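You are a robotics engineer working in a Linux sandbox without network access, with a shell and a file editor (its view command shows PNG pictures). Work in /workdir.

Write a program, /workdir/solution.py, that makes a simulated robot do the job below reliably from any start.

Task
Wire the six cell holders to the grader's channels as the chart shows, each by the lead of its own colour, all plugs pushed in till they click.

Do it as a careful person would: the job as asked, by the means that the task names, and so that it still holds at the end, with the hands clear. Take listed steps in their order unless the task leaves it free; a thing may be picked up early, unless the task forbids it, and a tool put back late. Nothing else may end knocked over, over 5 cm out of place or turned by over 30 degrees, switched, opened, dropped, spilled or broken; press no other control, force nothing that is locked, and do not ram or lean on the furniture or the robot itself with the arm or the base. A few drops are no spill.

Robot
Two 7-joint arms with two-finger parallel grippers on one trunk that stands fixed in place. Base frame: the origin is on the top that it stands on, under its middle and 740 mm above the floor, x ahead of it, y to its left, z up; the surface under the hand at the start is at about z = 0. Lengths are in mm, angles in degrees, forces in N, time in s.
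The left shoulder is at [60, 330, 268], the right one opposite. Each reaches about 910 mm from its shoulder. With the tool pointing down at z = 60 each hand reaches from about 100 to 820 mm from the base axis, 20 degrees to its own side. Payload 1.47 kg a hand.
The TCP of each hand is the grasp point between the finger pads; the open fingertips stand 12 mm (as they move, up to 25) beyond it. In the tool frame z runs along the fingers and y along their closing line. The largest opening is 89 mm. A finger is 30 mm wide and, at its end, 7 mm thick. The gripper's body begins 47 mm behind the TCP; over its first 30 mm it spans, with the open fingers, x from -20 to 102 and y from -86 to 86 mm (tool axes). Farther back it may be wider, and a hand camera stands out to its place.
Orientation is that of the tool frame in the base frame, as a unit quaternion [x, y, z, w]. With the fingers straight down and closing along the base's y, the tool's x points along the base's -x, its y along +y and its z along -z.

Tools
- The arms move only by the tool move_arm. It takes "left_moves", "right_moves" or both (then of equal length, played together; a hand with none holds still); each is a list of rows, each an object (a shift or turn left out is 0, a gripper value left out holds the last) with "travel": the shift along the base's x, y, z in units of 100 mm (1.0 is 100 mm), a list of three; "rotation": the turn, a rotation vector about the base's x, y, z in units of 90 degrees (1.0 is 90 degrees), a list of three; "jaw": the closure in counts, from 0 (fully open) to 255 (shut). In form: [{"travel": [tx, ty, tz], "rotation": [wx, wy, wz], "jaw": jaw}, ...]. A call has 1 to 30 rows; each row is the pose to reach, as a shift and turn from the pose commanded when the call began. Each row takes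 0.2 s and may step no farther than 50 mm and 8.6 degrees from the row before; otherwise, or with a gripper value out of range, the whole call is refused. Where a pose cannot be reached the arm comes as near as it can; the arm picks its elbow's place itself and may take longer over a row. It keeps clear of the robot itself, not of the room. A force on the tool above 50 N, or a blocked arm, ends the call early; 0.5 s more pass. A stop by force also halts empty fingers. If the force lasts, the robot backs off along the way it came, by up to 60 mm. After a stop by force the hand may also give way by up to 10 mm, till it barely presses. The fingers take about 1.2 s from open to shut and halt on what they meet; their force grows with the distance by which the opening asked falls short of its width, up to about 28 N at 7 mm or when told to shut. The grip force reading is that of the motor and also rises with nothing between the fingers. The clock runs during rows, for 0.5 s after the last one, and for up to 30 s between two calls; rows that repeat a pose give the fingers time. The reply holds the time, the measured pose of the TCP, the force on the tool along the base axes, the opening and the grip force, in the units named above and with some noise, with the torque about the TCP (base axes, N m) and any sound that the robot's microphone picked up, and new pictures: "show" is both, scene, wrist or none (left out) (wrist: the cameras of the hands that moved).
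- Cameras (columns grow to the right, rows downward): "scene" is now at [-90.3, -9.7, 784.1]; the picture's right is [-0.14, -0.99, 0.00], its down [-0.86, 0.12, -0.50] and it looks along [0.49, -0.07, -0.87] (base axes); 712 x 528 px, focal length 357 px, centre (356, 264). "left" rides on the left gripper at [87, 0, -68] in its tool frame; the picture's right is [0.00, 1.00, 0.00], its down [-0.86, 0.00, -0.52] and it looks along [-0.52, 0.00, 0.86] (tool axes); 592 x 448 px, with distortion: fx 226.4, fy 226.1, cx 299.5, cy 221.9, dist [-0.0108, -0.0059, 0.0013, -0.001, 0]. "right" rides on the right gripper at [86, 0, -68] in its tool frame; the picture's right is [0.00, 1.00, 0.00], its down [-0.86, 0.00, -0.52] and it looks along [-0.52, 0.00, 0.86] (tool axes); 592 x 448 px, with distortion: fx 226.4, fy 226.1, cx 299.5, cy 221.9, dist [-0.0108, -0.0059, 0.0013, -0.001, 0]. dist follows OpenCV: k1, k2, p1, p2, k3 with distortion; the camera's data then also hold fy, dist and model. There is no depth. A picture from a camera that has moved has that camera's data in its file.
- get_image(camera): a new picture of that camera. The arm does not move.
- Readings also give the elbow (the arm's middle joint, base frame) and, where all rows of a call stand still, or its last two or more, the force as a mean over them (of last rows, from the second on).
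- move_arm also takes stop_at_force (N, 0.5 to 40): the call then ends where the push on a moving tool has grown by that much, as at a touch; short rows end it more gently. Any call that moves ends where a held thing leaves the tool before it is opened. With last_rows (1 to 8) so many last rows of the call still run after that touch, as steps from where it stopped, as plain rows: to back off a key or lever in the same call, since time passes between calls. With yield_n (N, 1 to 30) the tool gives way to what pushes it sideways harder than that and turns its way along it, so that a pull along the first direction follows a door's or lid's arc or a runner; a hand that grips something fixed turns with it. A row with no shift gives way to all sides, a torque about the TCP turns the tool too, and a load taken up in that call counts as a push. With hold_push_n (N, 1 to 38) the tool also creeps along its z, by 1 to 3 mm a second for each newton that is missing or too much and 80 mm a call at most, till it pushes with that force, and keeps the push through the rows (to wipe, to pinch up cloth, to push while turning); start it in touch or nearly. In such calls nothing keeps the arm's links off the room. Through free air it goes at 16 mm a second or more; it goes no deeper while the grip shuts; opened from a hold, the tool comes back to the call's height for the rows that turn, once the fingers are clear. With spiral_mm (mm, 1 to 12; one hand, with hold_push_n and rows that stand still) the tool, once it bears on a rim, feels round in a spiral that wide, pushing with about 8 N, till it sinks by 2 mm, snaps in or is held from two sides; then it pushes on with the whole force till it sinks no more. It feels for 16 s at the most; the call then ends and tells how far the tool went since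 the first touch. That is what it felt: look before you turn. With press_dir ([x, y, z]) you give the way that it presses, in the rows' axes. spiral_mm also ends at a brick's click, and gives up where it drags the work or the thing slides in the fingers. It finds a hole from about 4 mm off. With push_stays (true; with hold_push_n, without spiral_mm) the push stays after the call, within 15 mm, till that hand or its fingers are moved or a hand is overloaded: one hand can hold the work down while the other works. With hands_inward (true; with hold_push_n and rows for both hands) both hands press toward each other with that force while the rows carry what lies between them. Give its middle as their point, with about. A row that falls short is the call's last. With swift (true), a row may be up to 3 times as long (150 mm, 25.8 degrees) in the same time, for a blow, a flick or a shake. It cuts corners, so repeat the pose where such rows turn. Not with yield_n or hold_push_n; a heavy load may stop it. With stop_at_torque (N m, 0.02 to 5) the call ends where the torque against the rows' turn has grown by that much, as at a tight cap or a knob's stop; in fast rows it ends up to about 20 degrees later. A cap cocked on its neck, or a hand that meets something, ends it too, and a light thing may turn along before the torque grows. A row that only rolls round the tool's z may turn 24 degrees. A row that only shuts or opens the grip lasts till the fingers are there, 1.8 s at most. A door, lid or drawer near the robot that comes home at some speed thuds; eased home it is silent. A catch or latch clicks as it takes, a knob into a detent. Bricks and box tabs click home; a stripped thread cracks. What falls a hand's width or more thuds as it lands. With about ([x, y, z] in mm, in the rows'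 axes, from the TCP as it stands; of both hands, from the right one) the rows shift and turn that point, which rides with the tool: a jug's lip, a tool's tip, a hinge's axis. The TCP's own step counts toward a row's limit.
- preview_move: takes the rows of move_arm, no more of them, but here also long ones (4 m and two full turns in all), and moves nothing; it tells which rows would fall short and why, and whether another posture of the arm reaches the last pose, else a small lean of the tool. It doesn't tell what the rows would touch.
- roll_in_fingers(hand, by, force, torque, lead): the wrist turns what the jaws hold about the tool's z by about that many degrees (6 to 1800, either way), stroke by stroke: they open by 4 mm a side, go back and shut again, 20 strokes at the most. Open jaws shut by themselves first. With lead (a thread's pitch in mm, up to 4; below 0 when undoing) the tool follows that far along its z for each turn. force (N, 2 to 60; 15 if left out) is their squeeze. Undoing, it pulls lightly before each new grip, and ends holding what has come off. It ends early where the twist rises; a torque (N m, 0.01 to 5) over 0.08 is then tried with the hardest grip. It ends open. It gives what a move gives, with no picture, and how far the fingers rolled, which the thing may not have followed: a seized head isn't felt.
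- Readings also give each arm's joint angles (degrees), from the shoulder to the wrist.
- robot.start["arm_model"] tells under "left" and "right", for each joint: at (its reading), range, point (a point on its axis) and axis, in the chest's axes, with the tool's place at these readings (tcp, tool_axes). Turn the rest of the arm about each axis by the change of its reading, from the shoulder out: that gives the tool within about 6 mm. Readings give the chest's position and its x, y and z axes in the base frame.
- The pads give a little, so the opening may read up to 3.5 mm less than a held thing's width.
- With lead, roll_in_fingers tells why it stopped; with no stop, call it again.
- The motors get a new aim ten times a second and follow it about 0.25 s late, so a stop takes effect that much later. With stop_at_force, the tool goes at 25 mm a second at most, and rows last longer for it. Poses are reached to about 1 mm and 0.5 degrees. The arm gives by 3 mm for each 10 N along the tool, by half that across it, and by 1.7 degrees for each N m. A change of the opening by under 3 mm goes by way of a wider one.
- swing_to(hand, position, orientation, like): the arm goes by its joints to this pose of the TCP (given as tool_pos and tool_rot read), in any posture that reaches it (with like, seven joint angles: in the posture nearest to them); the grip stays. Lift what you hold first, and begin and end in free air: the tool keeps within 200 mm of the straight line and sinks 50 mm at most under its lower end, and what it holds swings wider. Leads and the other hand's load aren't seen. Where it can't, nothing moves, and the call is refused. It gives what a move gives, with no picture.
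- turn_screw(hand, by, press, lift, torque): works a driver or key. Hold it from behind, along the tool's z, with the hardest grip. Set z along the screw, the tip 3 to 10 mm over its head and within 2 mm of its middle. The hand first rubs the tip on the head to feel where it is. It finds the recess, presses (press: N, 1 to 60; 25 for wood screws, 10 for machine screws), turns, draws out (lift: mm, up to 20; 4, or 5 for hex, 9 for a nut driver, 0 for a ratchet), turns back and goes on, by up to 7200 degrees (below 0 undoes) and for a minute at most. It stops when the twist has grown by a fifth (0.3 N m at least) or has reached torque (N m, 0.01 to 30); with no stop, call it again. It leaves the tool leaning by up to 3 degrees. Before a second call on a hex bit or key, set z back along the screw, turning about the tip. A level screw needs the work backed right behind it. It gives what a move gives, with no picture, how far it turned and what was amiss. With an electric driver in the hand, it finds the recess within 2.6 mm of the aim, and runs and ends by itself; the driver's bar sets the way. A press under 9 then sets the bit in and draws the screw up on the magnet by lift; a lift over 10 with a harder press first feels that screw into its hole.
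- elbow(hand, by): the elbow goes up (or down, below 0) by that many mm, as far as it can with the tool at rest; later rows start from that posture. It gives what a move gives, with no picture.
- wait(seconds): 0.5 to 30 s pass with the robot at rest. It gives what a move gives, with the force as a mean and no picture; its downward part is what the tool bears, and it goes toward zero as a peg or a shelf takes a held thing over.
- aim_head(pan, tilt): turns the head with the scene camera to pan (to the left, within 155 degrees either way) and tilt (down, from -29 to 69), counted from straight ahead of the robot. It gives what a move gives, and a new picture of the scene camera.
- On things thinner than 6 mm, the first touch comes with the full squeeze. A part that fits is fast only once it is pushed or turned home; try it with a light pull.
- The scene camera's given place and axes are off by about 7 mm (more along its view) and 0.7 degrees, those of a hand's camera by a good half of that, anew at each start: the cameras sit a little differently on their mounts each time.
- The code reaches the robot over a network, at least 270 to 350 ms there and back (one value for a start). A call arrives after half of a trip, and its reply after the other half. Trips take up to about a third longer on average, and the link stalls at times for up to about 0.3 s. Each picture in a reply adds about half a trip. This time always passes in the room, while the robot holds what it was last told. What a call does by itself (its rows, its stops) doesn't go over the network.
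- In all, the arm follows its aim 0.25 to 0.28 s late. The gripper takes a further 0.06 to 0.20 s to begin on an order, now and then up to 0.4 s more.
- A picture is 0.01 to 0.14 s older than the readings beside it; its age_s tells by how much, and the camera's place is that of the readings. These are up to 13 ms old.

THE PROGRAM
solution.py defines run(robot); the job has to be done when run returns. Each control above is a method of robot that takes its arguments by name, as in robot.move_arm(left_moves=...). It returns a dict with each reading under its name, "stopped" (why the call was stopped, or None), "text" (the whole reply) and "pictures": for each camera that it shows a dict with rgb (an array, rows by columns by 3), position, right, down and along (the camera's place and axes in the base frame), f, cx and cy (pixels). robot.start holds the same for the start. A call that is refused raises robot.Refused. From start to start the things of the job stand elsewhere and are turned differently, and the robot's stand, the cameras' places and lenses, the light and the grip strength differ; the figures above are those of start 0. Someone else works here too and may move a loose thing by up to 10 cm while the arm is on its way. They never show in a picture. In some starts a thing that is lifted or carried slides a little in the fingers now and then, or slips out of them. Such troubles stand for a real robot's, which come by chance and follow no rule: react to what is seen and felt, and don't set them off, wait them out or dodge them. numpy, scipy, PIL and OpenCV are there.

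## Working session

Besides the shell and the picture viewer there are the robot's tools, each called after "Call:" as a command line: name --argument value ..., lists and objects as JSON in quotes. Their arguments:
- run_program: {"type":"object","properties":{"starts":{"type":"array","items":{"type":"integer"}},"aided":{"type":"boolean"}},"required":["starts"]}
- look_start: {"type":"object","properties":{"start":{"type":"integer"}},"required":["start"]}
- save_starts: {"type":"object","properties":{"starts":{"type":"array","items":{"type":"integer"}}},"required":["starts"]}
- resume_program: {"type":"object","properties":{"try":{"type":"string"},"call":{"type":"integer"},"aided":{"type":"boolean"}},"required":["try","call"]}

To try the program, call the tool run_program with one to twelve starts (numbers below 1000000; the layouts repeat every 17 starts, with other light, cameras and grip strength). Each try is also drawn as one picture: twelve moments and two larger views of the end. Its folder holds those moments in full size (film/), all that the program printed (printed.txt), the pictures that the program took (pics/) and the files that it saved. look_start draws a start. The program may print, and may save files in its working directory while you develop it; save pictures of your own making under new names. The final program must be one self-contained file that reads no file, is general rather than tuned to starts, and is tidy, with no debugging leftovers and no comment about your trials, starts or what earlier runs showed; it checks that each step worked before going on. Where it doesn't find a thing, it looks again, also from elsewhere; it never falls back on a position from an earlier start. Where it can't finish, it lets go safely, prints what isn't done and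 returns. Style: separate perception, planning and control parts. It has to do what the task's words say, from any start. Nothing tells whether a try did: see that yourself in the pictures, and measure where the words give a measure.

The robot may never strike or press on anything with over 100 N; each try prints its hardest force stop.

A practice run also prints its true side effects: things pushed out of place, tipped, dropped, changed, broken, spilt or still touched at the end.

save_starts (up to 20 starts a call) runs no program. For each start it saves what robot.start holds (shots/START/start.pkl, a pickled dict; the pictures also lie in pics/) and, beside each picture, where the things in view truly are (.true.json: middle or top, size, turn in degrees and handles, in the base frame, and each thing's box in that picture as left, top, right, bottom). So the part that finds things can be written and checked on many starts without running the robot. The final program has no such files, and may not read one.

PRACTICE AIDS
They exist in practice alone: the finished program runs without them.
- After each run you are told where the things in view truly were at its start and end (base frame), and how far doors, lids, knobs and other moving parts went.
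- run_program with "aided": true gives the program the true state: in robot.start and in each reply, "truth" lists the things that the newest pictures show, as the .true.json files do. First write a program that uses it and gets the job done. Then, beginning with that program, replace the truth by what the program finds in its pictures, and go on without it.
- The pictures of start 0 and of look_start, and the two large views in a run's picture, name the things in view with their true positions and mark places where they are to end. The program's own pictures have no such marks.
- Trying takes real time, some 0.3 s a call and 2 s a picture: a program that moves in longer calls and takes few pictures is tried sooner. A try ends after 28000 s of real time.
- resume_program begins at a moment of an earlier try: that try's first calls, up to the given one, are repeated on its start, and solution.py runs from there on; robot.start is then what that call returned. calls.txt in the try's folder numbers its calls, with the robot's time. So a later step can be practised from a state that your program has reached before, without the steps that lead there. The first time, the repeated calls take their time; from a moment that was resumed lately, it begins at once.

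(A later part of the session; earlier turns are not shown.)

```bash
cd /workdir && cat src/f_job.py
```

```text
# ======================================================================================
# The job
# ======================================================================================

PLUG_WIDTHS = (11.0, 15.8)
CABLE_WIDTHS = (1.0, 6.0)
PUSH_FORCE = 20.0
WIDEST_GAP = 2.5
HEAD_AIMS = ((-5, 55), (-18, 48), (8, 48), (-5, 66))
MOST_ROUNDS = 60


class Job:
    def __init__(self, robot):
        self.rig = Rig(robot)
        self.hands = {side: Hand(self.rig, side) for side in SIDES}
        self.hand = None
        self.rail = self.planner = self.overview = None
        self.wanted = {}  # the lead's colour for each socket
        self.seated = set()
        self.doubted = set()  # seated, but perhaps pulled off their catch since
        self.plugs = []
        self.failed = []  # plugs and pieces of cable that could not be taken, and by which sides
        self.vain_searches = 0
        self.draws = dict.fromkeys(COLOURS, 0)  # since a plug of that lead last went in
        self.hold = None  # the frame of the held plug in the tool frame

    # ---- getting to know the bench ----

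    def survey(self):
        for hand in self.hands.values():
            hand.travel(parking_pose(hand.side), opening=FULL_OPENING)
            hand.straighten()
        rail, chart = self.read_bench()
        self.wanted = {**rail.holder_colours, **dict(zip(CHANNELS, chart))}
        self.rail = self.locate_sockets(rail)
        self.planner = Planner(self.rail, [hand.arm for hand in self.hands.values()])

    def read_bench(self):
        for pan, tilt in HEAD_AIMS:
            view = View(self.rig.call("aim_head", pan=pan, tilt=tilt)["pictures"]["scene"])
            rail = find_rail(view)
            chart = rail and read_chart(view, rail)
            log("scene", rail and (rail.frame.origin, rail.frame.heading, list(rail.holder_colours.values())), chart)
            if chart:
                return rail, chart
        raise GiveUp("the holders or the chart could not be made out")

    def locate_sockets(self, rail):
        shots = []
        for side in SIDES:
            hand = self.use(side)
            for number in range(len(calibration_poses(rail, side))):
                picture = hand.picture_from(calibration_poses(rail, side)[number], height=0)
                shots.append((side, picture, hand.solids()))
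                if len(shots) == 1:
                    rail = snap_rail(View(picture), rail) or rail
        rail, mounts, agreeing = calibrate(shots, rail)
        log("calibrated", rail.frame.origin, rail.frame.heading, mounts, agreeing, np.abs(rail.offsets).max())
        if min(agreeing.values()) < 10:
            raise GiveUp("the sockets could not be made out")
        for side, mount in mounts.items():
            self.hands[side].mount = mount
        return rail

    def use(self, side):
        """The hand of this side, once the other one is out of its way."""
        if self.hand and self.hand.side != side:
            self.hand.travel(parking_pose(self.hand.side), height=160)
            self.hand.straighten()
        self.hand = self.hands[side]
        return self.hand

    def bench_view(self, picture):
        """A view with the robot, the rail and the seated plugs masked."""
        solids = self.hand.solids() + self.rail.solids()
        solids += [arm.shoulder.to_base(corners(*ARM_FOOT)) for arm in self.planner.arms]
        solids += [self.rail.seated_plug(index).to_base(PLUG_ROOM) for index in self.seated]
        return View(picture, self.hand.mount, solids)

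    def sockets(self, colour):
        own = {index for index, wanted in self.wanted.items() if wanted == colour}
        return Sockets(open=sorted(own - self.seated), filled=sorted(own & self.seated))

    def obstacles(self, but=None):
        """The seated plugs and the loose ones, except the one that lies where this plug does."""
        loose = [plug.frame for plug in self.plugs if not (but and but.is_same(plug, 11))]
        return Obstacles([self.rail.seated_plug(index) for index in self.seated], loose)

    def look_closely(self, task):
        """Views of a task's place from three sides."""
        hand = self.hand
        poses = self.planner.close_looks(hand.arm, task.target.frame.origin,
                                         hand.arm.angles(task.grasp.pose)[0])
        if poses is None:
            raise OutOfReach("there is no room to look")
        return [self.bench_view(hand.picture_from(pose, height=120, opening=FULL_OPENING))
                for pose in poses]

    # ---- choosing what to do next ----

    def wire(self):
        for _ in range(MOST_ROUNDS):
            task = None
            try:
                if self.rig.heard("pop"):
                    self.doubted |= self.seated
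                    self.inspect()
                if self.seated == set(self.wanted) and self.all_fast():
                    return
                task = self.next_task()
                log("task", type(task).__name__, task.target.colour, task.target.frame.origin, task.target.frame.heading, task.grasp.arm.side, task.grasp.arm.angles(task.grasp.pose), getattr(task, "socket", None) if isinstance(task, Pick) else task.target.along, getattr(task, "direct", None), "cost", task.cost)
                self.use(task.grasp.arm.side)
                if isinstance(task, Pick):
                    self.plug_in(task)
                else:
                    self.draw_out(task)
            except Setback as reason:
                log("SETBACK", reason)
                if task:
                    sides = [task.grasp.arm.side] if isinstance(reason, OutOfReach) else list(SIDES)
                    self.failed.append((task.target, sides))
                self.let_go()
        raise GiveUp("too many attempts were needed")

    def next_task(self):
        middle = np.mean([plug.frame.origin[1] for plug in self.plugs] or [self.rail.frame.origin[1]])
        for side, y in ((self.hand.side, middle), ("left", 240), ("right", -240), ("right", 50)):
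            task = self.best_task(side, y, 330)
            if isinstance(task, Draw) and all(plug.colour != task.target.colour for plug in self.plugs):
                end = task.target.frame.to_base([task.target.along, 0, 0])
                task = self.best_task(task.grasp.arm.side, end[1], 270) or task
            if task:
                return task
        self.vain_searches += 1
        if self.vain_searches > 3:
            raise GiveUp("no lead that can be taken is to be seen")
        self.inspect()
        raise Setback("a plug is missing")

    def best_task(self, side, y, height):
        """Look over the bench from there; returns the best thing to do, or None."""
        hand = self.use(side)
        picture = hand.picture_from(overview_pose(self.rail, side, y, height), opening=FULL_OPENING)
        self.overview = self.bench_view(picture)
        hand.straighten()
        colours = [colour for colour in COLOURS if self.sockets(colour).open]
        self.plugs = find_plugs(self.overview, self.rail, colours)
        log("plugs", [(p.colour, *p.frame.origin[:2].round().tolist(), round(p.frame.heading), round(p.body, 1)) for p in self.plugs])
        return min((task for colour in colours for task in self.tasks_for(colour)),
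                   key=lambda task: task.cost, default=None)

    def tasks_for(self, colour):
        """What can be done for a lead. One that has been begun comes first."""
        view, bench_z = self.overview, self.rail.bench_z
        sockets = self.sockets(colour)
        plugs = [plug for plug in self.plugs if plug.colour == colour]
        rank = (self.planner.rank(plugs, sockets) - 900 * bool(sockets.filled)
                - 200 * bool(self.draws[colour]))
        for plug in plugs:
            for pick in self.planner.picks(plug, sockets.open, self.obstacles(but=plug)):
                penalty = 100 * (1 - plug.body) + 300 * self.failures(plug, pick.grasp.arm.side)
                yield replace(pick, cost=rank + pick.cost + penalty)
        traces = [trace_cable(view, colour, plug.frame, bench_z, 260) for plug in plugs]
        if sockets.filled and not plugs:
            whole = trace_cable(view, colour, self.rail.seated_plug(sockets.filled[0]), bench_z, CABLE_LENGTH)
            traces.append(whole[:30:-1])
        for trace, arm in product(traces, self.planner.arms):
            pieces = [(replace(spot, clutter=spot.clutter + 0.5 * self.failures(spot, arm.side)), NO_CABLES)
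                      for spot in cable_spots(view, colour, trace)]
            draw = self.planner.draw(pieces, 80 + 35 * (self.draws[colour] % 4), self.obstacles(), [arm])
            if draw:
                yield replace(draw, cost=rank + 260 + 0.6 * draw.cost + 80 * self.draws[colour])

    def failures(self, target, side):
        """How often an arm has failed to take this plug or piece of cable at this place."""
        return sum(type(other) is type(target) and other.is_same(target, 25) and side in sides
                   for other, sides in self.failed)

    # ---- plugging in ----

    def plug_in(self, task):
        task = self.aim(task)
        self.grip_plug(task.grasp)
        start = self.hand.pose
        try:
            for spiral in (4, 7) if task.direct else ():
                if self.insert(task.socket, spiral):
                    self.seated.add(task.socket)
                    self.draws[task.target.colour] = 0
                    return
        except Snag:
            self.lay_down(start)
            raise
        except Setback:
            if self.hold is None:
                raise
        self.lay_aside(task.target)

    def aim(self, task):
        """Take a close look at the plug; returns the task as that look has it."""
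        hand, planned, bench_z = self.hand, task.target, self.rail.bench_z
        views = self.look_closely(task)
        plug = fit_plug(views, planned.colour, planned.frame.origin, bench_z, 18)
        log("close look", plug.frame.origin, plug.frame.heading, "dip", plug.frame.dip, plug.body, plug.boot)
        if not plug.clear:
            raise Setback("the plug is no longer there")
        cables = find_cables(views, level_frame(plug.frame.origin, plug.frame.heading), bench_z)
        obstacles = replace(self.obstacles(but=plug), cables=about_plug(cables, plug))
        task = min(self.planner.picks(plug, [task.socket], obstacles, [hand.arm]), default=None,
                   key=lambda pick: pick.cost + hand.miss(pick.grasp.pose) / 30)
        if task is None:
            raise OutOfReach("the plug has no room")
        log("grasp", hand.arm.angles(task.grasp.pose), "opening", task.grasp.opening, "z", task.grasp.pose.origin[2], "sweep", np.linalg.norm(task.grasp.sweep), "hindrance", task.grasp.hindrance, "direct", task.direct)
        if task.grasp.hindrance > 5 + 8 * self.failures(planned, hand.side) + 4 * self.draws[plug.colour]:
            raise Setback("cables lie about the plug")
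        return task

    def come_down(self, grasp):
        """Lower the open fingers to a grasp; returns by how much they stay short of it."""
        hand, above = self.hand, backed(grasp.entry, 16)
        hand.travel(backed(grasp.entry, HOVER), height=120, opening=grasp.opening)
        hand.move(above, stride=20)
        if not hand.settle(above, 1.0):
            raise OutOfReach("the grasp is out of reach")
        hand.move(grasp.entry, stride=5, stop_at_force=5)
        if grasp.sweep.any() and hand.miss(grasp.entry) < 3:
            hand.move(grasp.pose, stride=5, stop_at_force=5)
        return np.linalg.norm(hand.pose.origin - grasp.pose.origin)

    def grip_plug(self, grasp):
        hand = self.hand
        if self.come_down(grasp) > 3.5:
            raise Setback("something is under the fingers")
        hold = hand.pose.holding(grasp.pose.carrying(grasp.hold))
        hand.set_fingers(0)
        log("gripped", hand.opening, hand.pose.origin - grasp.pose.origin, hold.origin)
        if not PLUG_WIDTHS[0] < hand.opening < PLUG_WIDTHS[1]:
            raise Setback("the fingers did not close on the plug alone")
        self.hold = Frame(hold.origin * [1, 0, 1], grasp.hold.axes)

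    def carry_over(self, goal):
        for pose in self.hand.way_to(goal, CARRY_HEIGHT):
            arrived = self.hand.carry(pose)
            if self.hand.opening < PLUG_WIDTHS[0]:
                self.hold = None
                raise Setback("the plug slipped out")
            if not arrived:
                raise Snag("the lead is caught")

    def check_hold(self, socket):
        """See how the plug sits in the fingers before its socket."""
        hand, level = self.hand, squared(self.hold)
        self.carry_over(self.planner.staging_pose(socket, level))
        seen = find_held_plug(View(hand.picture(), hand.mount), hand.pose.carrying(level))
        log("held", hand.opening, seen, level.origin)
        if seen is None:
            raise Setback("the plug cannot be made out between the fingers")
        rise, tip = seen
        self.hold = level.carrying(Frame(rise * UP, turn("y", tip)))

    def insert(self, socket, spiral):
        """Push the plug home and let go of it; tells whether it clicked."""
        hand, inward = self.hand, self.rail.frame.axes[:, 0]
        self.check_hold(socket)
        home = self.planner.insertion_pose(socket, self.hold, self.obstacles())
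        if home is None:
            log("sits badly")
            raise Setback("the plug sits badly in the fingers")
        before = moved(home, -15 * inward)
        self.carry_over(before)
        hand.settle(before, 0.7)
        self.rig.heard("snap")
        hand.push(inward, PUSH_FORCE, spiral)
        log("pushed", hand.pose.origin - home.origin, self.rig.sounds, hand.opening)
        if self.rig.heard("snap") and (home.origin - hand.pose.origin) @ inward < 8:
            hand.set_fingers(WIDE_OPENING)
            self.hold = None
            return True
        hand.move(moved(hand.pose, -20 * inward), stride=5)
        return False

    # ---- laying things down ----

    def resting_pose(self, colour, hold, near, obstacles, tail):
        return self.planner.resting_pose(self.hand.arm, hold, near, self.sockets(colour), obstacles,
                                         lambda frames: crowding(self.overview, frames, tail, but=colour))

    def lay_aside(self, plug):
        """Lay the held plug in the open, so that it can be gripped anew."""
        pose = self.resting_pose(plug.colour, squared(self.hold), self.hand.pose,
                                 self.obstacles(but=plug), 60)
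        if pose is None:
            raise Setback("there is no place for the plug")
        log("lay aside", pose.origin)
        self.carry_over(moved(pose, 14 * UP))
        self.let_go()

    def lay_down(self, pose):
        """Take what is held back to where it was gripped."""
        above = moved(pose, 14 * UP)
        height = min(self.hand.pose.origin[2], CARRY_HEIGHT)
        self.hand.move(*self.hand.way_to(above, height), stride=25, stop_at_force=2 * SAFE_PULL)
        self.let_go()

    def let_go(self):
        """Lower what the fingers hold till it nearly touches the bench, and open them."""
        hand = self.hand
        if self.hold is not None:
            depth = max(self.hold.origin[2] + BODY_HALF[2], fingertip_depth(14) + 2)
            hand.move(at_height(hand.pose, self.rail.bench_z + depth + 1), stride=6, stop_at_force=4)
            self.hold = None
        if hand.opening < NARROW_OPENING - 2:
            hand.set_fingers(NARROW_OPENING + 3)

    def draw_out(self, task):
        hand, colour = self.hand, task.target.colour
        self.draws[colour] += 1
        cables = find_cables(self.look_closely(task), task.target.frame, self.rail.bench_z)
        task = self.planner.draw(list(cable_pieces(cables, task.target)), task.target.along,
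                                 self.obstacles(), [hand.arm])
        log("cable", task and (task.target.frame.origin, task.target.frame.heading, task.target.along, task.grasp.hindrance))
        if task is None or task.grasp.hindrance > 4:
            raise Setback("the cable does not lie free there")
        others = replace(self.obstacles(), loose=[plug.frame for plug in self.plugs if plug.colour != colour])
        goal = self.resting_pose(colour, task.grasp.hold, task.grasp.pose, others, task.target.along + 20)
        if goal is None:
            raise OutOfReach("there is no room to draw the lead out")
        if self.come_down(task.grasp) > 4:
            raise Setback("something is under the fingers")
        hand.set_fingers(0)
        log("cable gripped", hand.opening, hand.pose.origin - task.grasp.pose.origin, hand.reading("force"), "goal", goal.origin, goal.to_base(task.grasp.hold.origin))
        if not CABLE_WIDTHS[0] < hand.opening < CABLE_WIDTHS[1]:
            raise Setback("the fingers did not close on the cable alone")
        self.hold = task.grasp.hold
        for pose in self.planner.drawing_way(task, goal, self.sockets(colour)):
            if not hand.carry(pose):
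                raise Setback("the lead is caught")
        self.let_go()

    # ---- checking ----

    def inspect(self):
        """Look at all sockets from above, and press each plug that does not look home."""
        unsure = {}
        for side, group in zip(("left", "left", "right"), np.reshape(range(len(SOCKET_Y)), (3, -1))):
            hand = self.use(side)
            picture = hand.picture_from(inspection_pose(self.rail, group), opening=FULL_OPENING)
            for index in map(int, group):
                gap = socket_gap(View(picture, hand.mount), self.rail, index, self.wanted[index])
                if (gap is None or gap > WIDEST_GAP) if index in self.seated else gap is not None:
                    unsure[index] = gap or 0.0
        for index, gap in unsure.items():
            self.press(index, gap)

    def press(self, socket, gap=0.0):
        """Feel whether a socket has its plug, and push that home."""
        inward = self.rail.frame.axes[:, 0]
        grasp = self.planner.pressing_grasp(socket)
        hand, pose = self.use(grasp.arm.side), moved(grasp.pose, -gap * inward)
        self.come_down(replace(grasp, pose=pose))
        hand.set_fingers(0)
        gripped = hand.opening > PLUG_WIDTHS[0]
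        if gripped:
            hand.push(inward, PUSH_FORCE, 1)
        log("pressed", socket, gap, hand.opening, hand.pose.origin - grasp.pose.origin, self.rig.sounds)
        hand.set_fingers(WIDE_OPENING)
        self.doubted.discard(socket)
        (self.seated.add if gripped else self.seated.discard)(socket)

    def all_fast(self):
        for socket in sorted(self.doubted & self.seated):
            self.press(socket)
        self.inspect()
        return self.seated == set(self.wanted) and "pop" not in "".join(self.rig.sounds)

    def finish(self):
        if self.hand:
            self.let_go()
            self.hand.travel(parking_pose(self.hand.side), height=160)

    def left_to_do(self):
        names = [f"the {colour} plug of "
                 + (f"channel {CHANNELS.index(index) + 1}" if index in CHANNELS else "its holder")
                 for index, colour in sorted(self.wanted.items())
                 if index not in self.seated - self.doubted]
        return ", ".join(names) or ("the last check" if self.wanted else "all of the wiring")


def run(robot):
    job = Job(robot)
    try:
        job.survey()
        job.wire()
        print("All six leads are plugged in as the chart shows.")
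    except (GiveUp, Setback, robot.Refused) as reason:
        print(f"Not done: {job.left_to_do()} ({reason}).")
    try:
        job.finish()
    except (Setback, robot.Refused) as reason:
        print(f"The arm is not parked ({reason}).")
    log("END", sorted(job.seated), "failed", len(job.failed))
```

```bash
cd /workdir && cat src/b_perception.py
```

```text
# ======================================================================================
# Perception
# ======================================================================================


def ramp(values, low, high):
    return np.clip((values - low) / (high - low), 0.0, 1.0)


def plane_grid(origin, across, down, size, step):
    """Rows by columns of points on a plane."""
    columns, rows = np.meshgrid(np.arange(0, size[0] + step / 2, step),
                                np.arange(0, size[1] + step / 2, step))
    return origin + columns[..., None] * np.asarray(across) + rows[..., None] * np.asarray(down)


class View:
    """A picture with its camera, and what each pixel's colour tells."""

    def __init__(self, picture, mount=None, solids=()):
        """mount corrects the camera's place (mm) and turn (degrees); solids hide the bench."""
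        self.picture = picture
        self.rgb = picture["rgb"]
        self.solids = solids
        given = np.array([picture["right"], picture["down"], picture["along"]], float).T
        self.frame = Frame(np.array(picture["position"], float),
                           Rotation.from_matrix(given).as_matrix())
        if mount is not None:
            twist = Rotation.from_rotvec(mount[3:], degrees=True).as_matrix()
            self.frame = self.frame.carrying(Frame(mount[:3], twist))
        self.focal = np.array([picture["f"], picture.get("fy", picture["f"])])
        self.centre = np.array([picture["cx"], picture["cy"]])
        self.distortion = np.array(picture.get("dist", np.zeros(5)), float)

    def project(self, points):
        """Pixels of points; those far outside the field of view land well off the picture."""
        local = self.frame.to_local(points)
        flat = local[..., :2] / np.maximum(local[..., 2:], 1.0)
        x, y = flat[..., 0], flat[..., 1]
        squared = np.minimum(x * x + y * y, 3.0)
        k1, k2, p1, p2, k3 = self.distortion
        gain = 1 + squared * (k1 + squared * (k2 + squared * k3))
        xc, yc = np.clip(x, -2, 2), np.clip(y, -2, 2)
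        bent = np.stack([x * gain + 2 * p1 * xc * yc + p2 * (squared + 2 * xc * xc),
                         y * gain + p1 * (squared + 2 * yc * yc) + 2 * p2 * xc * yc], -1)
        return bent * self.focal + self.centre

    def pixels_per_mm(self, point):
        return self.focal[0] / max(self.frame.to_local(point)[2], 1.0)

    def sample(self, image, points):
        """The image's values at the points, 0 off the picture."""
        points = np.asarray(points, float)
        pixels = np.clip(self.project(points).reshape(-1, 2), -9, 9999).astype(np.float32)
        count, width = len(pixels), 1024
        pixels = np.pad(pixels, ((0, -count % width), (0, 0))).reshape(-1, width, 2)
        values = cv2.remap(image, pixels, None, cv2.INTER_LINEAR)
        return values.reshape((-1,) + image.shape[2:])[:count].reshape(
            points.shape[:-1] + image.shape[2:])

    @cached_property
    def open(self):
        """1 where no known solid stands in the way."""
        mask = np.ones(self.rgb.shape[:2], np.uint8)
        for solid in self.solids:
            local = self.frame.to_local(edge_points(solid))
            local = local[local[:, 2] > 5]
            if len(local) > 2:
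                unbent = local[:, :2] / local[:, 2:] * self.focal + self.centre
                cv2.fillConvexPoly(mask, cv2.convexHull(unbent.round().astype(np.int32)), 0)
        pixels = np.dstack(np.indices(mask.shape)[::-1])
        rays = np.dstack([(pixels - self.centre) / self.focal, np.ones(mask.shape)])
        unbent = 2 * pixels - self.project(self.frame.to_base(100 * rays))
        mask = cv2.remap(mask, np.float32(unbent), None, cv2.INTER_NEAREST, borderMode=cv2.BORDER_REPLICATE)
        return cv2.erode(mask, np.ones((3, 3))).astype(np.float32)

    @cached_property
    def brightness(self):
        return self.rgb.max(2).astype(np.float32)

    @cached_property
    def relative(self):
        """The picture as a multiple of the bench top's colour."""
        bench = plane_grid([440, 380, 0], [0, -1, 0], [-1, 0, 0], (800, 320), 5)
        rgb = self.rgb.astype(np.float32)
        seen = self.sample(rgb, bench)[self.sample(self.open, bench) > 0.99]
        if len(seen) < 100:
            seen = rgb[self.open > 0]
        return rgb / np.maximum(np.median(seen, 0), 1).astype(np.float32)

    @cached_property
    def colours(self):
        """For each lead colour, how much of each pixel it fills (0 to 1)."""
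        relative = self.relative
        level = relative.mean(2)
        tints = np.array([TINTS[name] for name in COLOURS[:-1]], np.float32)
        hues = tints - tints.mean(1, keepdims=True)
        lengths = np.linalg.norm(hues, axis=1)
        along = (relative - level[..., None]) @ (hues / lengths[:, None]).T
        nearest = along.argmax(2)
        maps = {}
        for i, name in enumerate(COLOURS[:-1]):
            amount = along[..., i] / lengths[i]
            purity = amount * (tints[i].mean() + 0.1) / (level + 0.1)
            maps[name] = np.minimum(ramp(purity, 0.32, 0.72), ramp(amount, 0.12, 0.40)) * (nearest == i)
        whiteness = relative / np.float32(TINTS["white"])
        grey = ramp(whiteness.min(2) / (whiteness.max(2) + 0.01), 0.83, 0.91)
        fringes = cv2.dilate(np.maximum(maps["blue"], maps["purple"]), np.ones((5, 5)))
        shaded = grey * ramp(whiteness.min(2), 0.40, 0.50) * (1 - ramp(fringes, 0.1, 0.4))
        maps["white"] = np.maximum(ramp(whiteness.min(2), 0.55, 0.80), shaded)
        return {name: image.astype(np.float32) for name, image in maps.items()}

    @cached_property
    def any_colour(self):
        return np.max(list(self.colours.values()), 0)

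    @cached_property
    def dark(self):
        """How much of each pixel is black plastic."""
        return (ramp(self.relative.max(2), 0.78, 0.45) * (1 - self.any_colour)).astype(np.float32)


def fine_peak(score, peak):
    """A peak's column and row to a fraction of a step."""
    padded = np.pad(score, 1, mode="reflect")
    row, column = peak[0] + 1, peak[1] + 1
    return np.array(peak[::-1]) + [
        (a - c) / min(2 * (a - 2 * b + c), -1e-9)
        for a, b, c in (padded[row, column - 1:column + 2], padded[row - 1:row + 2, column])]


def edge_points(solid, steps=5):
    """Points on the lines between all corners of a convex solid."""
    first, second = np.triu_indices(len(solid), 1)
    shares = np.linspace(0, 1, steps)[:, None, None]
    return (solid[first] * (1 - shares) + solid[second] * shares).reshape(-1, 3)


# ---- the rail and the chart ----------------------------------------------------------


def find_rail(view):
    """The rail by the coloured patches that its holders' lids and fronts make, or None."""
    step, patch, patch_middle = 4.0, (15, 35), 33.0
    shifts = np.round(-SOCKET_Y[list(HOLDERS)] / step).astype(int)
    best = (0.0,)
    for heading in np.arange(-40, 41, 2.0):
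        around = level_frame([500, 0, SOCKET_HEIGHT + 21], heading)
        grid = around.to_base(plane_grid([300, 700, 0], [0, -1, 0], [-1, 0, 0], (1400, 600), step))
        lids = np.array([cv2.blur(view.sample(view.colours[name], grid), patch)
                         for name in COLOURS])
        slots = np.array([np.roll(lids, -shift, 2) for shift in shifts])
        score = (slots.max(0) + 0.05).prod(0) * (slots.max(1) + 0.05).prod(0)
        row, column = np.unravel_index(score.argmax(), score.shape)
        if score[row, column] > best[0]:
            best = (score[row, column], heading, grid[row, column], slots[:, :, row, column])
    if len(best) == 1:
        return None
    _, heading, middle, fills = best
    slots, names = linear_sum_assignment(-fills)
    if np.sort(fills[slots, names])[0] < 0.3:
        return None
    origin = np.r_[(middle - patch_middle * direction(heading))[:2], SOCKET_HEIGHT]
    return Rail(level_frame(origin, heading),
                {HOLDERS[slot]: COLOURS[name] for slot, name in zip(slots, names)})


def read_chart(view, rail):
    """The colours of the chart's rows from the top down, or None."""
    step, swatch = 2.0, (21, 9)
    down = -turn("y", CHART_LEAN) @ UP
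    top = CHART_FOOT - 300 * down + [0, 200, 0]
    grid = rail.frame.to_base(plane_grid(top, [0, -1, 0], down, (400, 330), step))
    places = {}
    for name in COLOURS[:-1]:
        fill = cv2.blur(view.sample(view.colours[name], grid), swatch)
        fill = cv2.GaussianBlur(fill, (0, 0), 2)
        if fill.max() < 0.6:
            return None
        places[name] = np.array(np.unravel_index(fill.argmax(), fill.shape), float)
    order = sorted(places, key=lambda name: places[name][0])
    spots = np.array([places[name] for name in order])
    gaps = np.diff(spots[:, 0])
    rows = np.r_[0, np.cumsum(np.round(gaps / np.median(gaps)))].astype(int)
    slope, start = np.polyfit(rows, spots, 1)
    if len(set(rows)) < 5 or rows[-1] > 5 or np.abs(spots - start - np.outer(rows, slope)).max() > 4:
        return None
    if rows[-1] == 5:
        white_row = min(set(range(6)) - set(rows))
    else:
        grey = view.sample(view.brightness, grid)
        white_row = max((-1, 5), key=lambda row: empty_box_match(grey, start + row * slope))
    return [name for _, name in sorted(zip(np.r_[rows, white_row], order + ["white"]))]


def empty_box_match(grey, middle):
    """How well an outlined, blank swatch shows near a place of the flattened chart."""
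    box = np.ones((19, 35), np.float32)
    cv2.rectangle(box, (3, 2), (31, 16), 0, 1)
    patch = cv2.getRectSubPix(grey, (43, 25), (float(middle[1]), float(middle[0])))
    return cv2.matchTemplate(patch, cv2.GaussianBlur(box, (0, 0), 1), cv2.TM_CCOEFF_NORMED).max()


# ---- sockets, and the hand cameras' true places ---------------------------------------


def snap_rail(view, rail):
    """Shift and turn a roughly known rail onto the dark discs of the grader's sockets."""
    discs = np.c_[np.zeros(6), SOCKET_Y[list(CHANNELS)], np.zeros(6)][:, None]
    inside, outside = discs + ring(0, 7.0, 8), discs + ring(0, 13.0, 8)
    shifts = np.array(list(product(np.arange(-30, 31, 2.0), np.arange(-26, 27, 2.0), [0.0])))
    best = (0.0, None)
    for twist in np.arange(-4, 4.1, 1.0):
        frame = level_frame(rail.frame.origin, rail.frame.heading + twist)
        dark, light = (view.sample(view.brightness, frame.to_base(part + shifts[:, None, None]))
                       for part in (inside, outside))
        score = (light.min(2) / (dark.max(2) + light.min(2) + 1) - 0.5).clip(0).mean(1)
        if score.max() > best[0]:
            best = (score.max(), Frame(frame.to_base(shifts[score.argmax()]), frame.axes))
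    return Rail(best[1], rail.holder_colours) if best[0] > 0.08 else None


def sight_socket(view, rail, index, reach):
    """The pixel of a socket's middle, looked for within reach of where it should be, or None."""
    step = 0.25
    radius = 10.0 if index in CHANNELS else 3.3
    half = round((radius + 3) / step)
    span = half + round(reach / step)
    socket = rail.socket(index)
    grid = socket.to_base(plane_grid([0, span * step, span * step], [0, -1, 0], [0, 0, -1],
                                     (2 * span * step,) * 2, step))
    rim = socket.to_base(ring(0, radius + 4))
    if view.sample(view.open, rim).min() < 0.99 or view.pixels_per_mm(socket.origin) * radius < 2.2:
        return None
    axis = np.arange(-half, half + 1) * step
    disc = ramp(np.hypot(*np.meshgrid(axis, axis)), radius - step, radius + step)
    disc = cv2.GaussianBlur(disc.astype(np.float32), (0, 0), 0.5 / step)
    score = cv2.matchTemplate(view.sample(view.brightness, grid), disc, cv2.TM_CCOEFF_NORMED)
    row, column = np.unravel_index(score.argmax(), score.shape)
    if score.max() < 0.85 or min(row, column) == 0 or max(row, column) == len(score) - 1:
        return None
    offset = (fine_peak(score, (row, column)) + half - span) * step
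    return view.project(socket.to_base([0, -offset[0], -offset[1]]))


def calibrate(shots, rail):
    """Fit the rail and the hand cameras' mounts to the sockets that the shots show.

    shots holds (side, picture, solids). Returns the rail, the mounts by side and the number of
    sightings by side that agree with the fit.
    """
    sides = sorted({side for side, _, _ in shots})
    count = len(SOCKET_Y)
    rough = rail.frame

    def unpack(values):
        frame = level_frame(rough.origin + values[:3], rough.heading + values[3])
        offsets = values[4:4 + 3 * count].reshape(count, 3)
        return (Rail(frame, rail.holder_colours, offsets),
                dict(zip(sides, values[4 + 3 * count:].reshape(-1, 6))))

    spread = np.r_[50, 50, 20, 10, np.full(3 * count, 0.5), [6, 6, 6, 1, 1, 1] * len(sides)]
    values = np.zeros(len(spread))
    for reach in (11.0, 5.0, 2.5):
        fitted, mounts = unpack(values)
        sightings = []
        for side, picture, solids in shots:
            view = View(picture, mounts[side], solids)
            seen = {i: sight_socket(view, fitted, i, reach)
                    for i in (CHANNELS if reach > 5 else range(count))}
            seen = {i: pixel for i, pixel in seen.items() if pixel is not None}
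            if seen:
                sightings.append((side, picture, list(seen), np.array(list(seen.values()))))
        if not sightings:
            return rail, mounts, dict.fromkeys(sides, 0)

        def misses(trial):
            fitted, mounts = unpack(trial)
            places = np.array([fitted.socket(i).origin for i in range(count)])
            return [View(picture, mounts[side]).project(places[seen]) - pixels
                    for side, picture, seen, pixels in sightings]

        values = least_squares(
            lambda trial: np.r_[np.concatenate(misses(trial)).ravel() / 0.25, trial / spread],
            values, loss="soft_l1", x_scale=spread, max_nfev=40).x
    agreeing = dict.fromkeys(sides, 0)
    for (side, *_), miss in zip(sightings, misses(values)):
        agreeing[side] += int((np.linalg.norm(miss, axis=1) < 0.8).sum())
    return *unpack(values), agreeing
```

```bash
cd /workdir && cat src/c_plugs.py
```

```text
# ---- plugs ---------------------------------------------------------------------------

# Edges that cross a held plug's picture: a point of each in the plug's frame, and the way along
# the plug in which the picture gets brighter there.
HELD_EDGES_FROM_BEHIND = ((14.7, 4.2, 6.0, 1), (14.7, 0.7, 6.0, 1), (-12.8, 1.0, 4.4, 1),
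                          (-22.5, 0.7, 1.9, -1), (-11.7, 4.8, -6.0, -1))
HELD_EDGES_FROM_AHEAD = ((-13.0, 4.8, 6.0, -1), (-12.8, 0.7, 6.0, 1), (-23.0, 0.7, 2.9, -1),
                         (13.3, 4.5, -6.0, 1))


@dataclass
class Part:
    """A part of a lead."""

    colour: str
    frame: Frame

    def is_same(self, other, tolerance):
        return (other.colour == self.colour
                and np.linalg.norm((other.frame.origin - self.frame.origin)[:2]) < tolerance)


@dataclass
class Plug(Part):
    """A plug as it was seen; body and boot tell how clearly those parts show (-1 to 1)."""

    body: float = 1.0
    boot: float = 1.0

    @property
    def clear(self):
        return self.body > 0.3 and self.boot > -0.35 and self.body + 0.6 * self.boot > 0.5


class PlugMatcher:
    """Compares a piece of a picture with how a plug of one colour would look there."""

    WEIGHTS = np.float32([1, 1, 2, 1])  # of the top, the sides, the boot and the tail

    def __init__(self, view, colour, middle, shifts):
        self.view, self.scale = view, view.pixels_per_mm(middle)
        centre = view.project(middle)
        around = view.project(middle + corners((-34, -34, -20), (34, 34, 30)))
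        half = np.minimum(np.abs(around - centre).max(0), 50 * self.scale).clip(2, 120)
        self.corner, self.size = np.floor(centre - half).astype(int), np.ceil(2 * half).astype(int) + 2
        offsets = np.clip(view.project(middle + shifts) - centre, -100, 100)
        self.margin = int(np.abs(offsets).max()) + 2
        self.offsets = np.float32(offsets + self.margin)
        own, dark = self._cut(view.colours[colour]), self._cut(view.dark)
        other = self._cut(view.any_colour) - own
        gains = [2 * own + other - 1, own - 0.4 * (1 - own - other - dark), 2 * dark + other - 1, own]
        self.open = self._cut(view.open)[..., None]
        self.gains = np.dstack(gains) * self.open

    def _cut(self, image):
        shift = np.float32(np.c_[np.eye(2), self.margin - self.corner])
        return cv2.warpAffine(image, shift, tuple(map(int, self.size + 2 * self.margin)))

    def _silhouette(self, points):
        pixels = (np.clip(self.view.project(points) - self.corner, -999, 999) + 0.5) * 4 - 0.5
        mask = np.zeros(self.size[::-1] * 4, np.uint8)
        cv2.fillConvexPoly(mask, cv2.convexHull((pixels * 16).round().astype(np.int32)), 255, shift=4)
        return cv2.resize(mask, tuple(map(int, self.size)), interpolation=cv2.INTER_AREA) / np.float32(255)

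    def parts(self, frame):
        """The pixels that each part of a plug at this frame would fill."""
        top, body, boot, tail = (self._silhouette(frame.to_base(part))
                                 for part in (PLUG_TOP, PLUG_BODY, PLUG_BOOT, PLUG_TAIL))
        if frame.to_local(self.view.frame.origin)[0] > -BODY_HALF[0]:
            boot = boot * (1 - body)
        else:
            top, body = top * (1 - boot), body * (1 - boot)
        return np.dstack([top, np.maximum(body - top, 0), boot, tail * (1 - np.maximum(body, boot))])

    def scores(self, frame):
        """For each shift of a plug from this frame, the area that it explains in square mm."""
        scores = cv2.matchTemplate(self.gains, self.parts(frame) * self.WEIGHTS, cv2.TM_CCORR)
        return cv2.remap(scores, self.offsets, None, cv2.INTER_CUBIC) / self.scale ** 2

    def clearness(self, frame):
        """The summed gain and the area of each part; what is hidden counts a little."""
        parts, inner = self.parts(frame), np.s_[self.margin:-self.margin]
        return [(image[inner, inner] * parts).sum((0, 1)) for image in (self.gains, 0.3 + 0.7 * self.open)]


def fit_plug(views, colour, place, bench_z, reach):
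    """The plug that best explains the views, within reach of a place.

    It is taken to lie flat on the bench unless several views tell otherwise.
    """
    stereo = len(views) > 1
    frame, lift = level_frame(place, 0), 0.0
    for step, twists, tips, lifts in ((1.25, range(0, 360, 15), range(0, 61, 20), np.arange(0, 36, 2.0)),
                                      (0.35, range(-12, 13, 3), range(-15, 16, 5), np.arange(-3, 3.1, 0.5))):
        across = np.arange(-round(reach / step), round(reach / step) + 1) * step
        shifts = np.array([[[x, y, z] for x in across for y in across]
                           for z in (lifts if stereo else [0.0])])
        trials = [dipped_frame(np.r_[frame.origin[:2], bench_z + resting_height(dip) + lift], heading, dip)
                  for heading in frame.heading + np.array(twists)
                  for dip in frame.dip + np.array(tips if stereo else [0])]
        middle = np.mean([trial.origin for trial in trials], 0)
        matchers = [PlugMatcher(view, colour, middle, shifts) for view in views]
        raised = lift + shifts[..., 2]
        fits = []
        for trial in trials:
            scores = (np.mean([matcher.scores(trial) for matcher in matchers], 0)
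                      - 1.0 * abs(trial.dip) - np.maximum(3 * raised, -30 * raised))
            shift = shifts.reshape(-1, 3)[scores.argmax()]
            fits.append((scores.max(), Frame(trial.origin + shift, trial.axes), lift + shift[2]))
        _, frame, lift = max(fits, key=lambda fit: fit[0])
        reach = 3.0
    gains, areas = np.sum([matcher.clearness(frame) for matcher in matchers], 0)
    return Plug(colour, frame, float(gains[0] / (areas[0] + 1)), float(gains[2] / (areas[2] + 1)))


def find_plugs(view, rail, colours):
    """The loose plugs of these colours that show clearly in front of the rail."""
    step, far = 1.5, rail.frame.origin[0] + 5
    grid = plane_grid([far, 600, rail.bench_z + 10], [0, -1, 0], [-1, 0, 0], (1250, far - 60), step)
    plugs = []
    for colour in colours:
        filled = view.sample(view.colours[colour] * view.open, grid)
        small = cv2.dilate(cv2.blur(filled, (41, 41)), np.ones((31, 31))) < 0.5
        fullness = cv2.GaussianBlur(filled, (0, 0), 4.0 / step) * small
        for _ in range(7):
            cell = np.unravel_index(fullness.argmax(), fullness.shape)
            if fullness[cell] < 0.48:
                break
            plug = fit_plug([view], colour, grid[cell], rail.bench_z, 12)
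            fullness[np.linalg.norm(grid - grid[cell], axis=2) < 10] = 0
            if plug.clear:
                local = np.abs(plug.frame.to_local(grid))
                fullness[(local[..., 0] < 22) & (local[..., 1] < 10)] = 0
                plugs.append(plug)
    return best_pairs(plugs)


def best_pairs(plugs):
    """At most the two clearest plugs of each colour, and only one at a place."""
    kept = []
    for plug in sorted(plugs, key=lambda plug: -plug.body - 0.3 * plug.boot):
        offsets = [np.abs(other.frame.to_local(plug.frame.origin)[:2]) for other in kept]
        if sum(other.colour == plug.colour for other in kept) < 2 and not any(
                np.all(offset < ((24, 9) if other.colour == plug.colour else (12, 6)))
                for other, offset in zip(kept, offsets)):
            kept.append(plug)
    return kept


def find_held_plug(view, expected):
    """By how much the plug between the fingers has risen and tipped nose down there, or None.

    The fingers shade the plug, so it is found by its edges and not by its colour.
    """
    from_behind = expected.to_local(view.frame.origin)[0] < 0
    edges = np.array(HELD_EDGES_FROM_BEHIND if from_behind else HELD_EDGES_FROM_AHEAD)
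    probes = np.array([[[[x + step * bright, y * flank, z] for step in (0.9, -0.9)]
                        for flank in (1, -1)] for x, y, z, bright in edges])
    rises, tips = np.arange(-10, 8.1, 0.25), np.arange(-45, 45.1, 1.0)
    tipped = np.array([probes @ turn("y", tip).T for tip in tips])
    points = expected.to_base(tipped[:, None] + np.outer(rises, UP)[:, None, None, None])
    shades = view.sample(view.rgb.astype(np.float32), points)
    contrast = (shades[..., 0, :] - shades[..., 1, :]).mean(-2).max(-1).clip(0)
    score = np.sqrt(contrast + 6).sum(-1) - 0.2 * np.abs(rises) - 0.06 * np.abs(tips)[:, None]
    tip, rise = np.unravel_index(score.argmax(), score.shape)
    log("edges", contrast[tip, rise].round())
    if np.sort(contrast[tip, rise])[-3] < 15:
        return None
    return rises[rise], tips[tip]


def socket_gap(view, rail, index, colour):
    """How far the plug in a socket stands out from its home, or None if none shows there.

    It is told by the two ends of the black boot, seen from straight above.
    """
    home = rail.seated_plug(index)
    gaps, sways = np.arange(-3, 10.1, 0.25), np.arange(-4, 4.1, 0.5)
    shifts = np.array([[[-gap, sway, 0] for sway in sways] for gap in gaps])[:, :, None]

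    def shade(image, x, z):
        points = np.array([[x, y, z] for y in (-0.8, 0, 0.8)])
        return view.sample(image, home.to_base(shifts + points)).mean(2)

    score = sum(np.sqrt((shade(view.brightness, x + way, z) - shade(view.brightness, x - way, z)).clip(0))
                for x, z, way in ((-BODY_HALF[0], 5.0, 1.3), (BOOT_END, 2.0, -1.3)))
    best = np.unravel_index(score.argmax(), score.shape)
    body = np.mean([shade(view.colours[colour], x, 6.5)[best] for x in range(-10, 11, 2)])
    boot = np.mean([shade(view.dark, x, 4.0)[best] for x in (-21, -19, -17)])
    log("gap", int(index), gaps[best[0]], sways[best[1]], body, boot, score.max())
    return gaps[best[0]] if min(body, boot) > 0.5 else None


# ---- cables --------------------------------------------------------------------------

TRACE_STEP = 4.0
CLOUD_STEP = 1.5
NO_CABLES = np.zeros((0, 3))


@dataclass
class Spot(Part):
    """A piece of cable; its x points along the cable to the plug, which is so far away."""

    along: float
    clutter: float


def seen_at(view, points, height):
    """Where points appear to be if they are taken to lie at this height."""
    rays = points - view.frame.origin
    return view.frame.origin + rays * (height - view.frame.origin[2]) / rays[..., 2:]


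def trace_cable(view, colour, plug_frame, bench_z, length):
    """Points along a plug's cable from its boot on, a step apart, taken to lie on the bench."""
    own = view.colours[colour] * view.open
    gain = own + 0.3 * np.maximum(view.any_colour - own, 1 - view.open) - 0.35
    boot, start = seen_at(view, plug_frame.to_base([[BOOT_END + 4, 0, 0], [BOOT_END, 0, 0]]),
                          bench_z + CABLE_RADIUS)
    paths, headings = start[None, None], np.arctan2(*(start - boot)[1::-1])[None]
    scores = peaks = np.zeros(1)
    bends = np.radians([0, 5, -5, 12, -12, 24, -24])
    best = (0.0, paths[0])
    for _ in range(int(length / TRACE_STEP)):
        parents = np.repeat(np.arange(len(paths)), len(bends))
        headings = np.add.outer(headings, bends).ravel()
        steps = TRACE_STEP * np.c_[np.cos(headings), np.sin(headings), 0 * headings]
        ends = paths[parents, -1] + steps
        scores = (np.add.outer(scores, -1.2 * bends ** 2).ravel()
                  + view.sample(gain, [ends, ends - steps / 2]).mean(0))
        peaks = np.maximum(peaks[parents], scores)
        order = np.argsort(-scores)
        order = order[scores[order] > peaks[order] - 2.0]
        if not len(order):
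            break
        cells = np.c_[ends[:, :2] / 1.5, headings / 0.15].round()[order]
        kept = order[np.sort(np.unique(cells, axis=0, return_index=True)[1])[:250]]
        paths = np.concatenate([paths[parents[kept]], ends[kept, None]], 1)
        headings, scores, peaks = headings[kept], scores[kept], peaks[kept]
        if scores[0] > best[0]:
            best = (scores[0], paths[0])
    return best[1]


def other_colours(view, *colours):
    return np.max([view.colours[name] for name in COLOURS if name not in colours], 0) * view.open


def share_filled(view, image, frame, along, sideways, height=0.0):
    """For each distance along a frame, the share of the points across it that the image fills."""
    points = np.array([[[x, y, height] for y in sideways] for x in along])
    return (view.sample(image, frame.to_base(points)) > 0.5).mean(1)


def clutter_at(view, colour, frame):
    """How much else lies where fingers would come down astride a cable; a crossing is about 1."""
    astride, beside = range(-19, 20), np.r_[-19:-6, 7:20]
    own = view.colours[colour]
    return sum(share_filled(view, image, frame, range(-20, 21), sideways).sum() / 3.5
               for image, sideways in ((view.any_colour - own, astride), (own, beside),
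                                       (1 - view.open, astride)))


def cable_spots(view, colour, trace):
    """The pieces of a traced cable that show plainly."""
    for i in range(9, len(trace) - 3, 2):
        frame = level_frame(trace[i], heading_of(trace[i - 3] - trace[i + 3]))
        if share_filled(view, view.colours[colour], frame, range(-8, 9), [0]).mean() > 0.5:
            yield Spot(colour, frame, i * TRACE_STEP - BOOT_END, clutter_at(view, colour, frame))


def find_cables(views, around, bench_z):
    """For each colour, the points about a level frame that all views show in that colour.

    They lie a grid step apart across the width of each cable, at the height of its middle.
    """
    heights = bench_z + CABLE_RADIUS + np.r_[0:16, 16:55:2]
    level = around.to_base(plane_grid([75, 45, 0], [0, -1, 0], [-1, 0, 0], (90, 135), CLOUD_STEP))
    grid = level * [1, 1, 0] + np.outer(heights, UP)[:, None, None]
    fills, seen = [], []
    for view in views:
        maps = cv2.GaussianBlur(np.dstack([*view.colours.values(), view.open]), (0, 0), 1.0)
        samples = view.sample(maps, grid)
        seen.append(samples[..., -1:] > 0.9)
        fills.append(np.where(seen[-1], samples[..., :-1], 0.8))
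    agreement = np.prod(fills, 0) * (np.min(fills, 0) > 0.45) * (np.sum(seen, 0) > 1)
    peaks = (agreement > 0) & (agreement == maximum_filter1d(agreement, 7, axis=0))
    peaks[1:] &= ~peaks[:-1]
    return {name: grid[peaks[..., i]] for i, name in enumerate(COLOURS)}


def about_plug(cables, plug):
    """The points that belong neither to a plug nor to its tail, nor to its bright pin."""
    points = []
    for name, own in cables.items():
        x, y, _ = plug.frame.to_local(own).T
        width = np.where(np.abs(x) < 19, 10.0, 6.0) if name == plug.colour else 0.0
        pin = (name == "white") & (x > 11) & (x < 29) & (np.abs(y) < 4.5)
        points.append(own[(np.abs(y) >= width) & ~pin])
    return np.concatenate(points)


def cable_pieces(cables, spot):
    """The straight pieces of a spot's cable near it, each with the points that are not its own."""
    own = cables[spot.colour]
    others = np.concatenate([points for name, points in cables.items() if name != spot.colour])
    for point in own[np.linalg.norm((own - spot.frame.origin)[:, :2], axis=1) < 35][::4]:
        near = own[np.linalg.norm(own - point, axis=1) < 12]
        if len(near) > 20:
            spreads, ways = np.linalg.eigh(np.cov(near[:, :2].T))
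            way = ways[:, 1] * np.copysign(1, ways[:, 1] @ spot.frame.axes[:2, 0])
            frame = level_frame(near.mean(0), heading_of(way))
            if spreads[0] < 3.5 and spreads[1] > 30:
                along = spot.along - spot.frame.to_local(frame.origin)[0]
                yield (Spot(spot.colour, frame, along, 0.0),
                       np.r_[others, own[np.abs(frame.to_local(own)[:, 1]) > 5]])


def crowding(view, frames, tail, but=None):
    """For plugs at these frames, the share of the room that they, their tails and the fingers
    need which is taken up. What is out of sight counts a little."""
    zone = plane_grid([45, 33, -4], [0, -1, 0], [-1, 0, 0], (66, 45 + tail), 3.0).reshape(-1, 3)
    taken = cv2.blur(other_colours(view, but) - 0.06 * view.open, (3, 3))
    return 0.06 + view.sample(taken, [frame.to_base(zone) for frame in frames]).mean(1)
```

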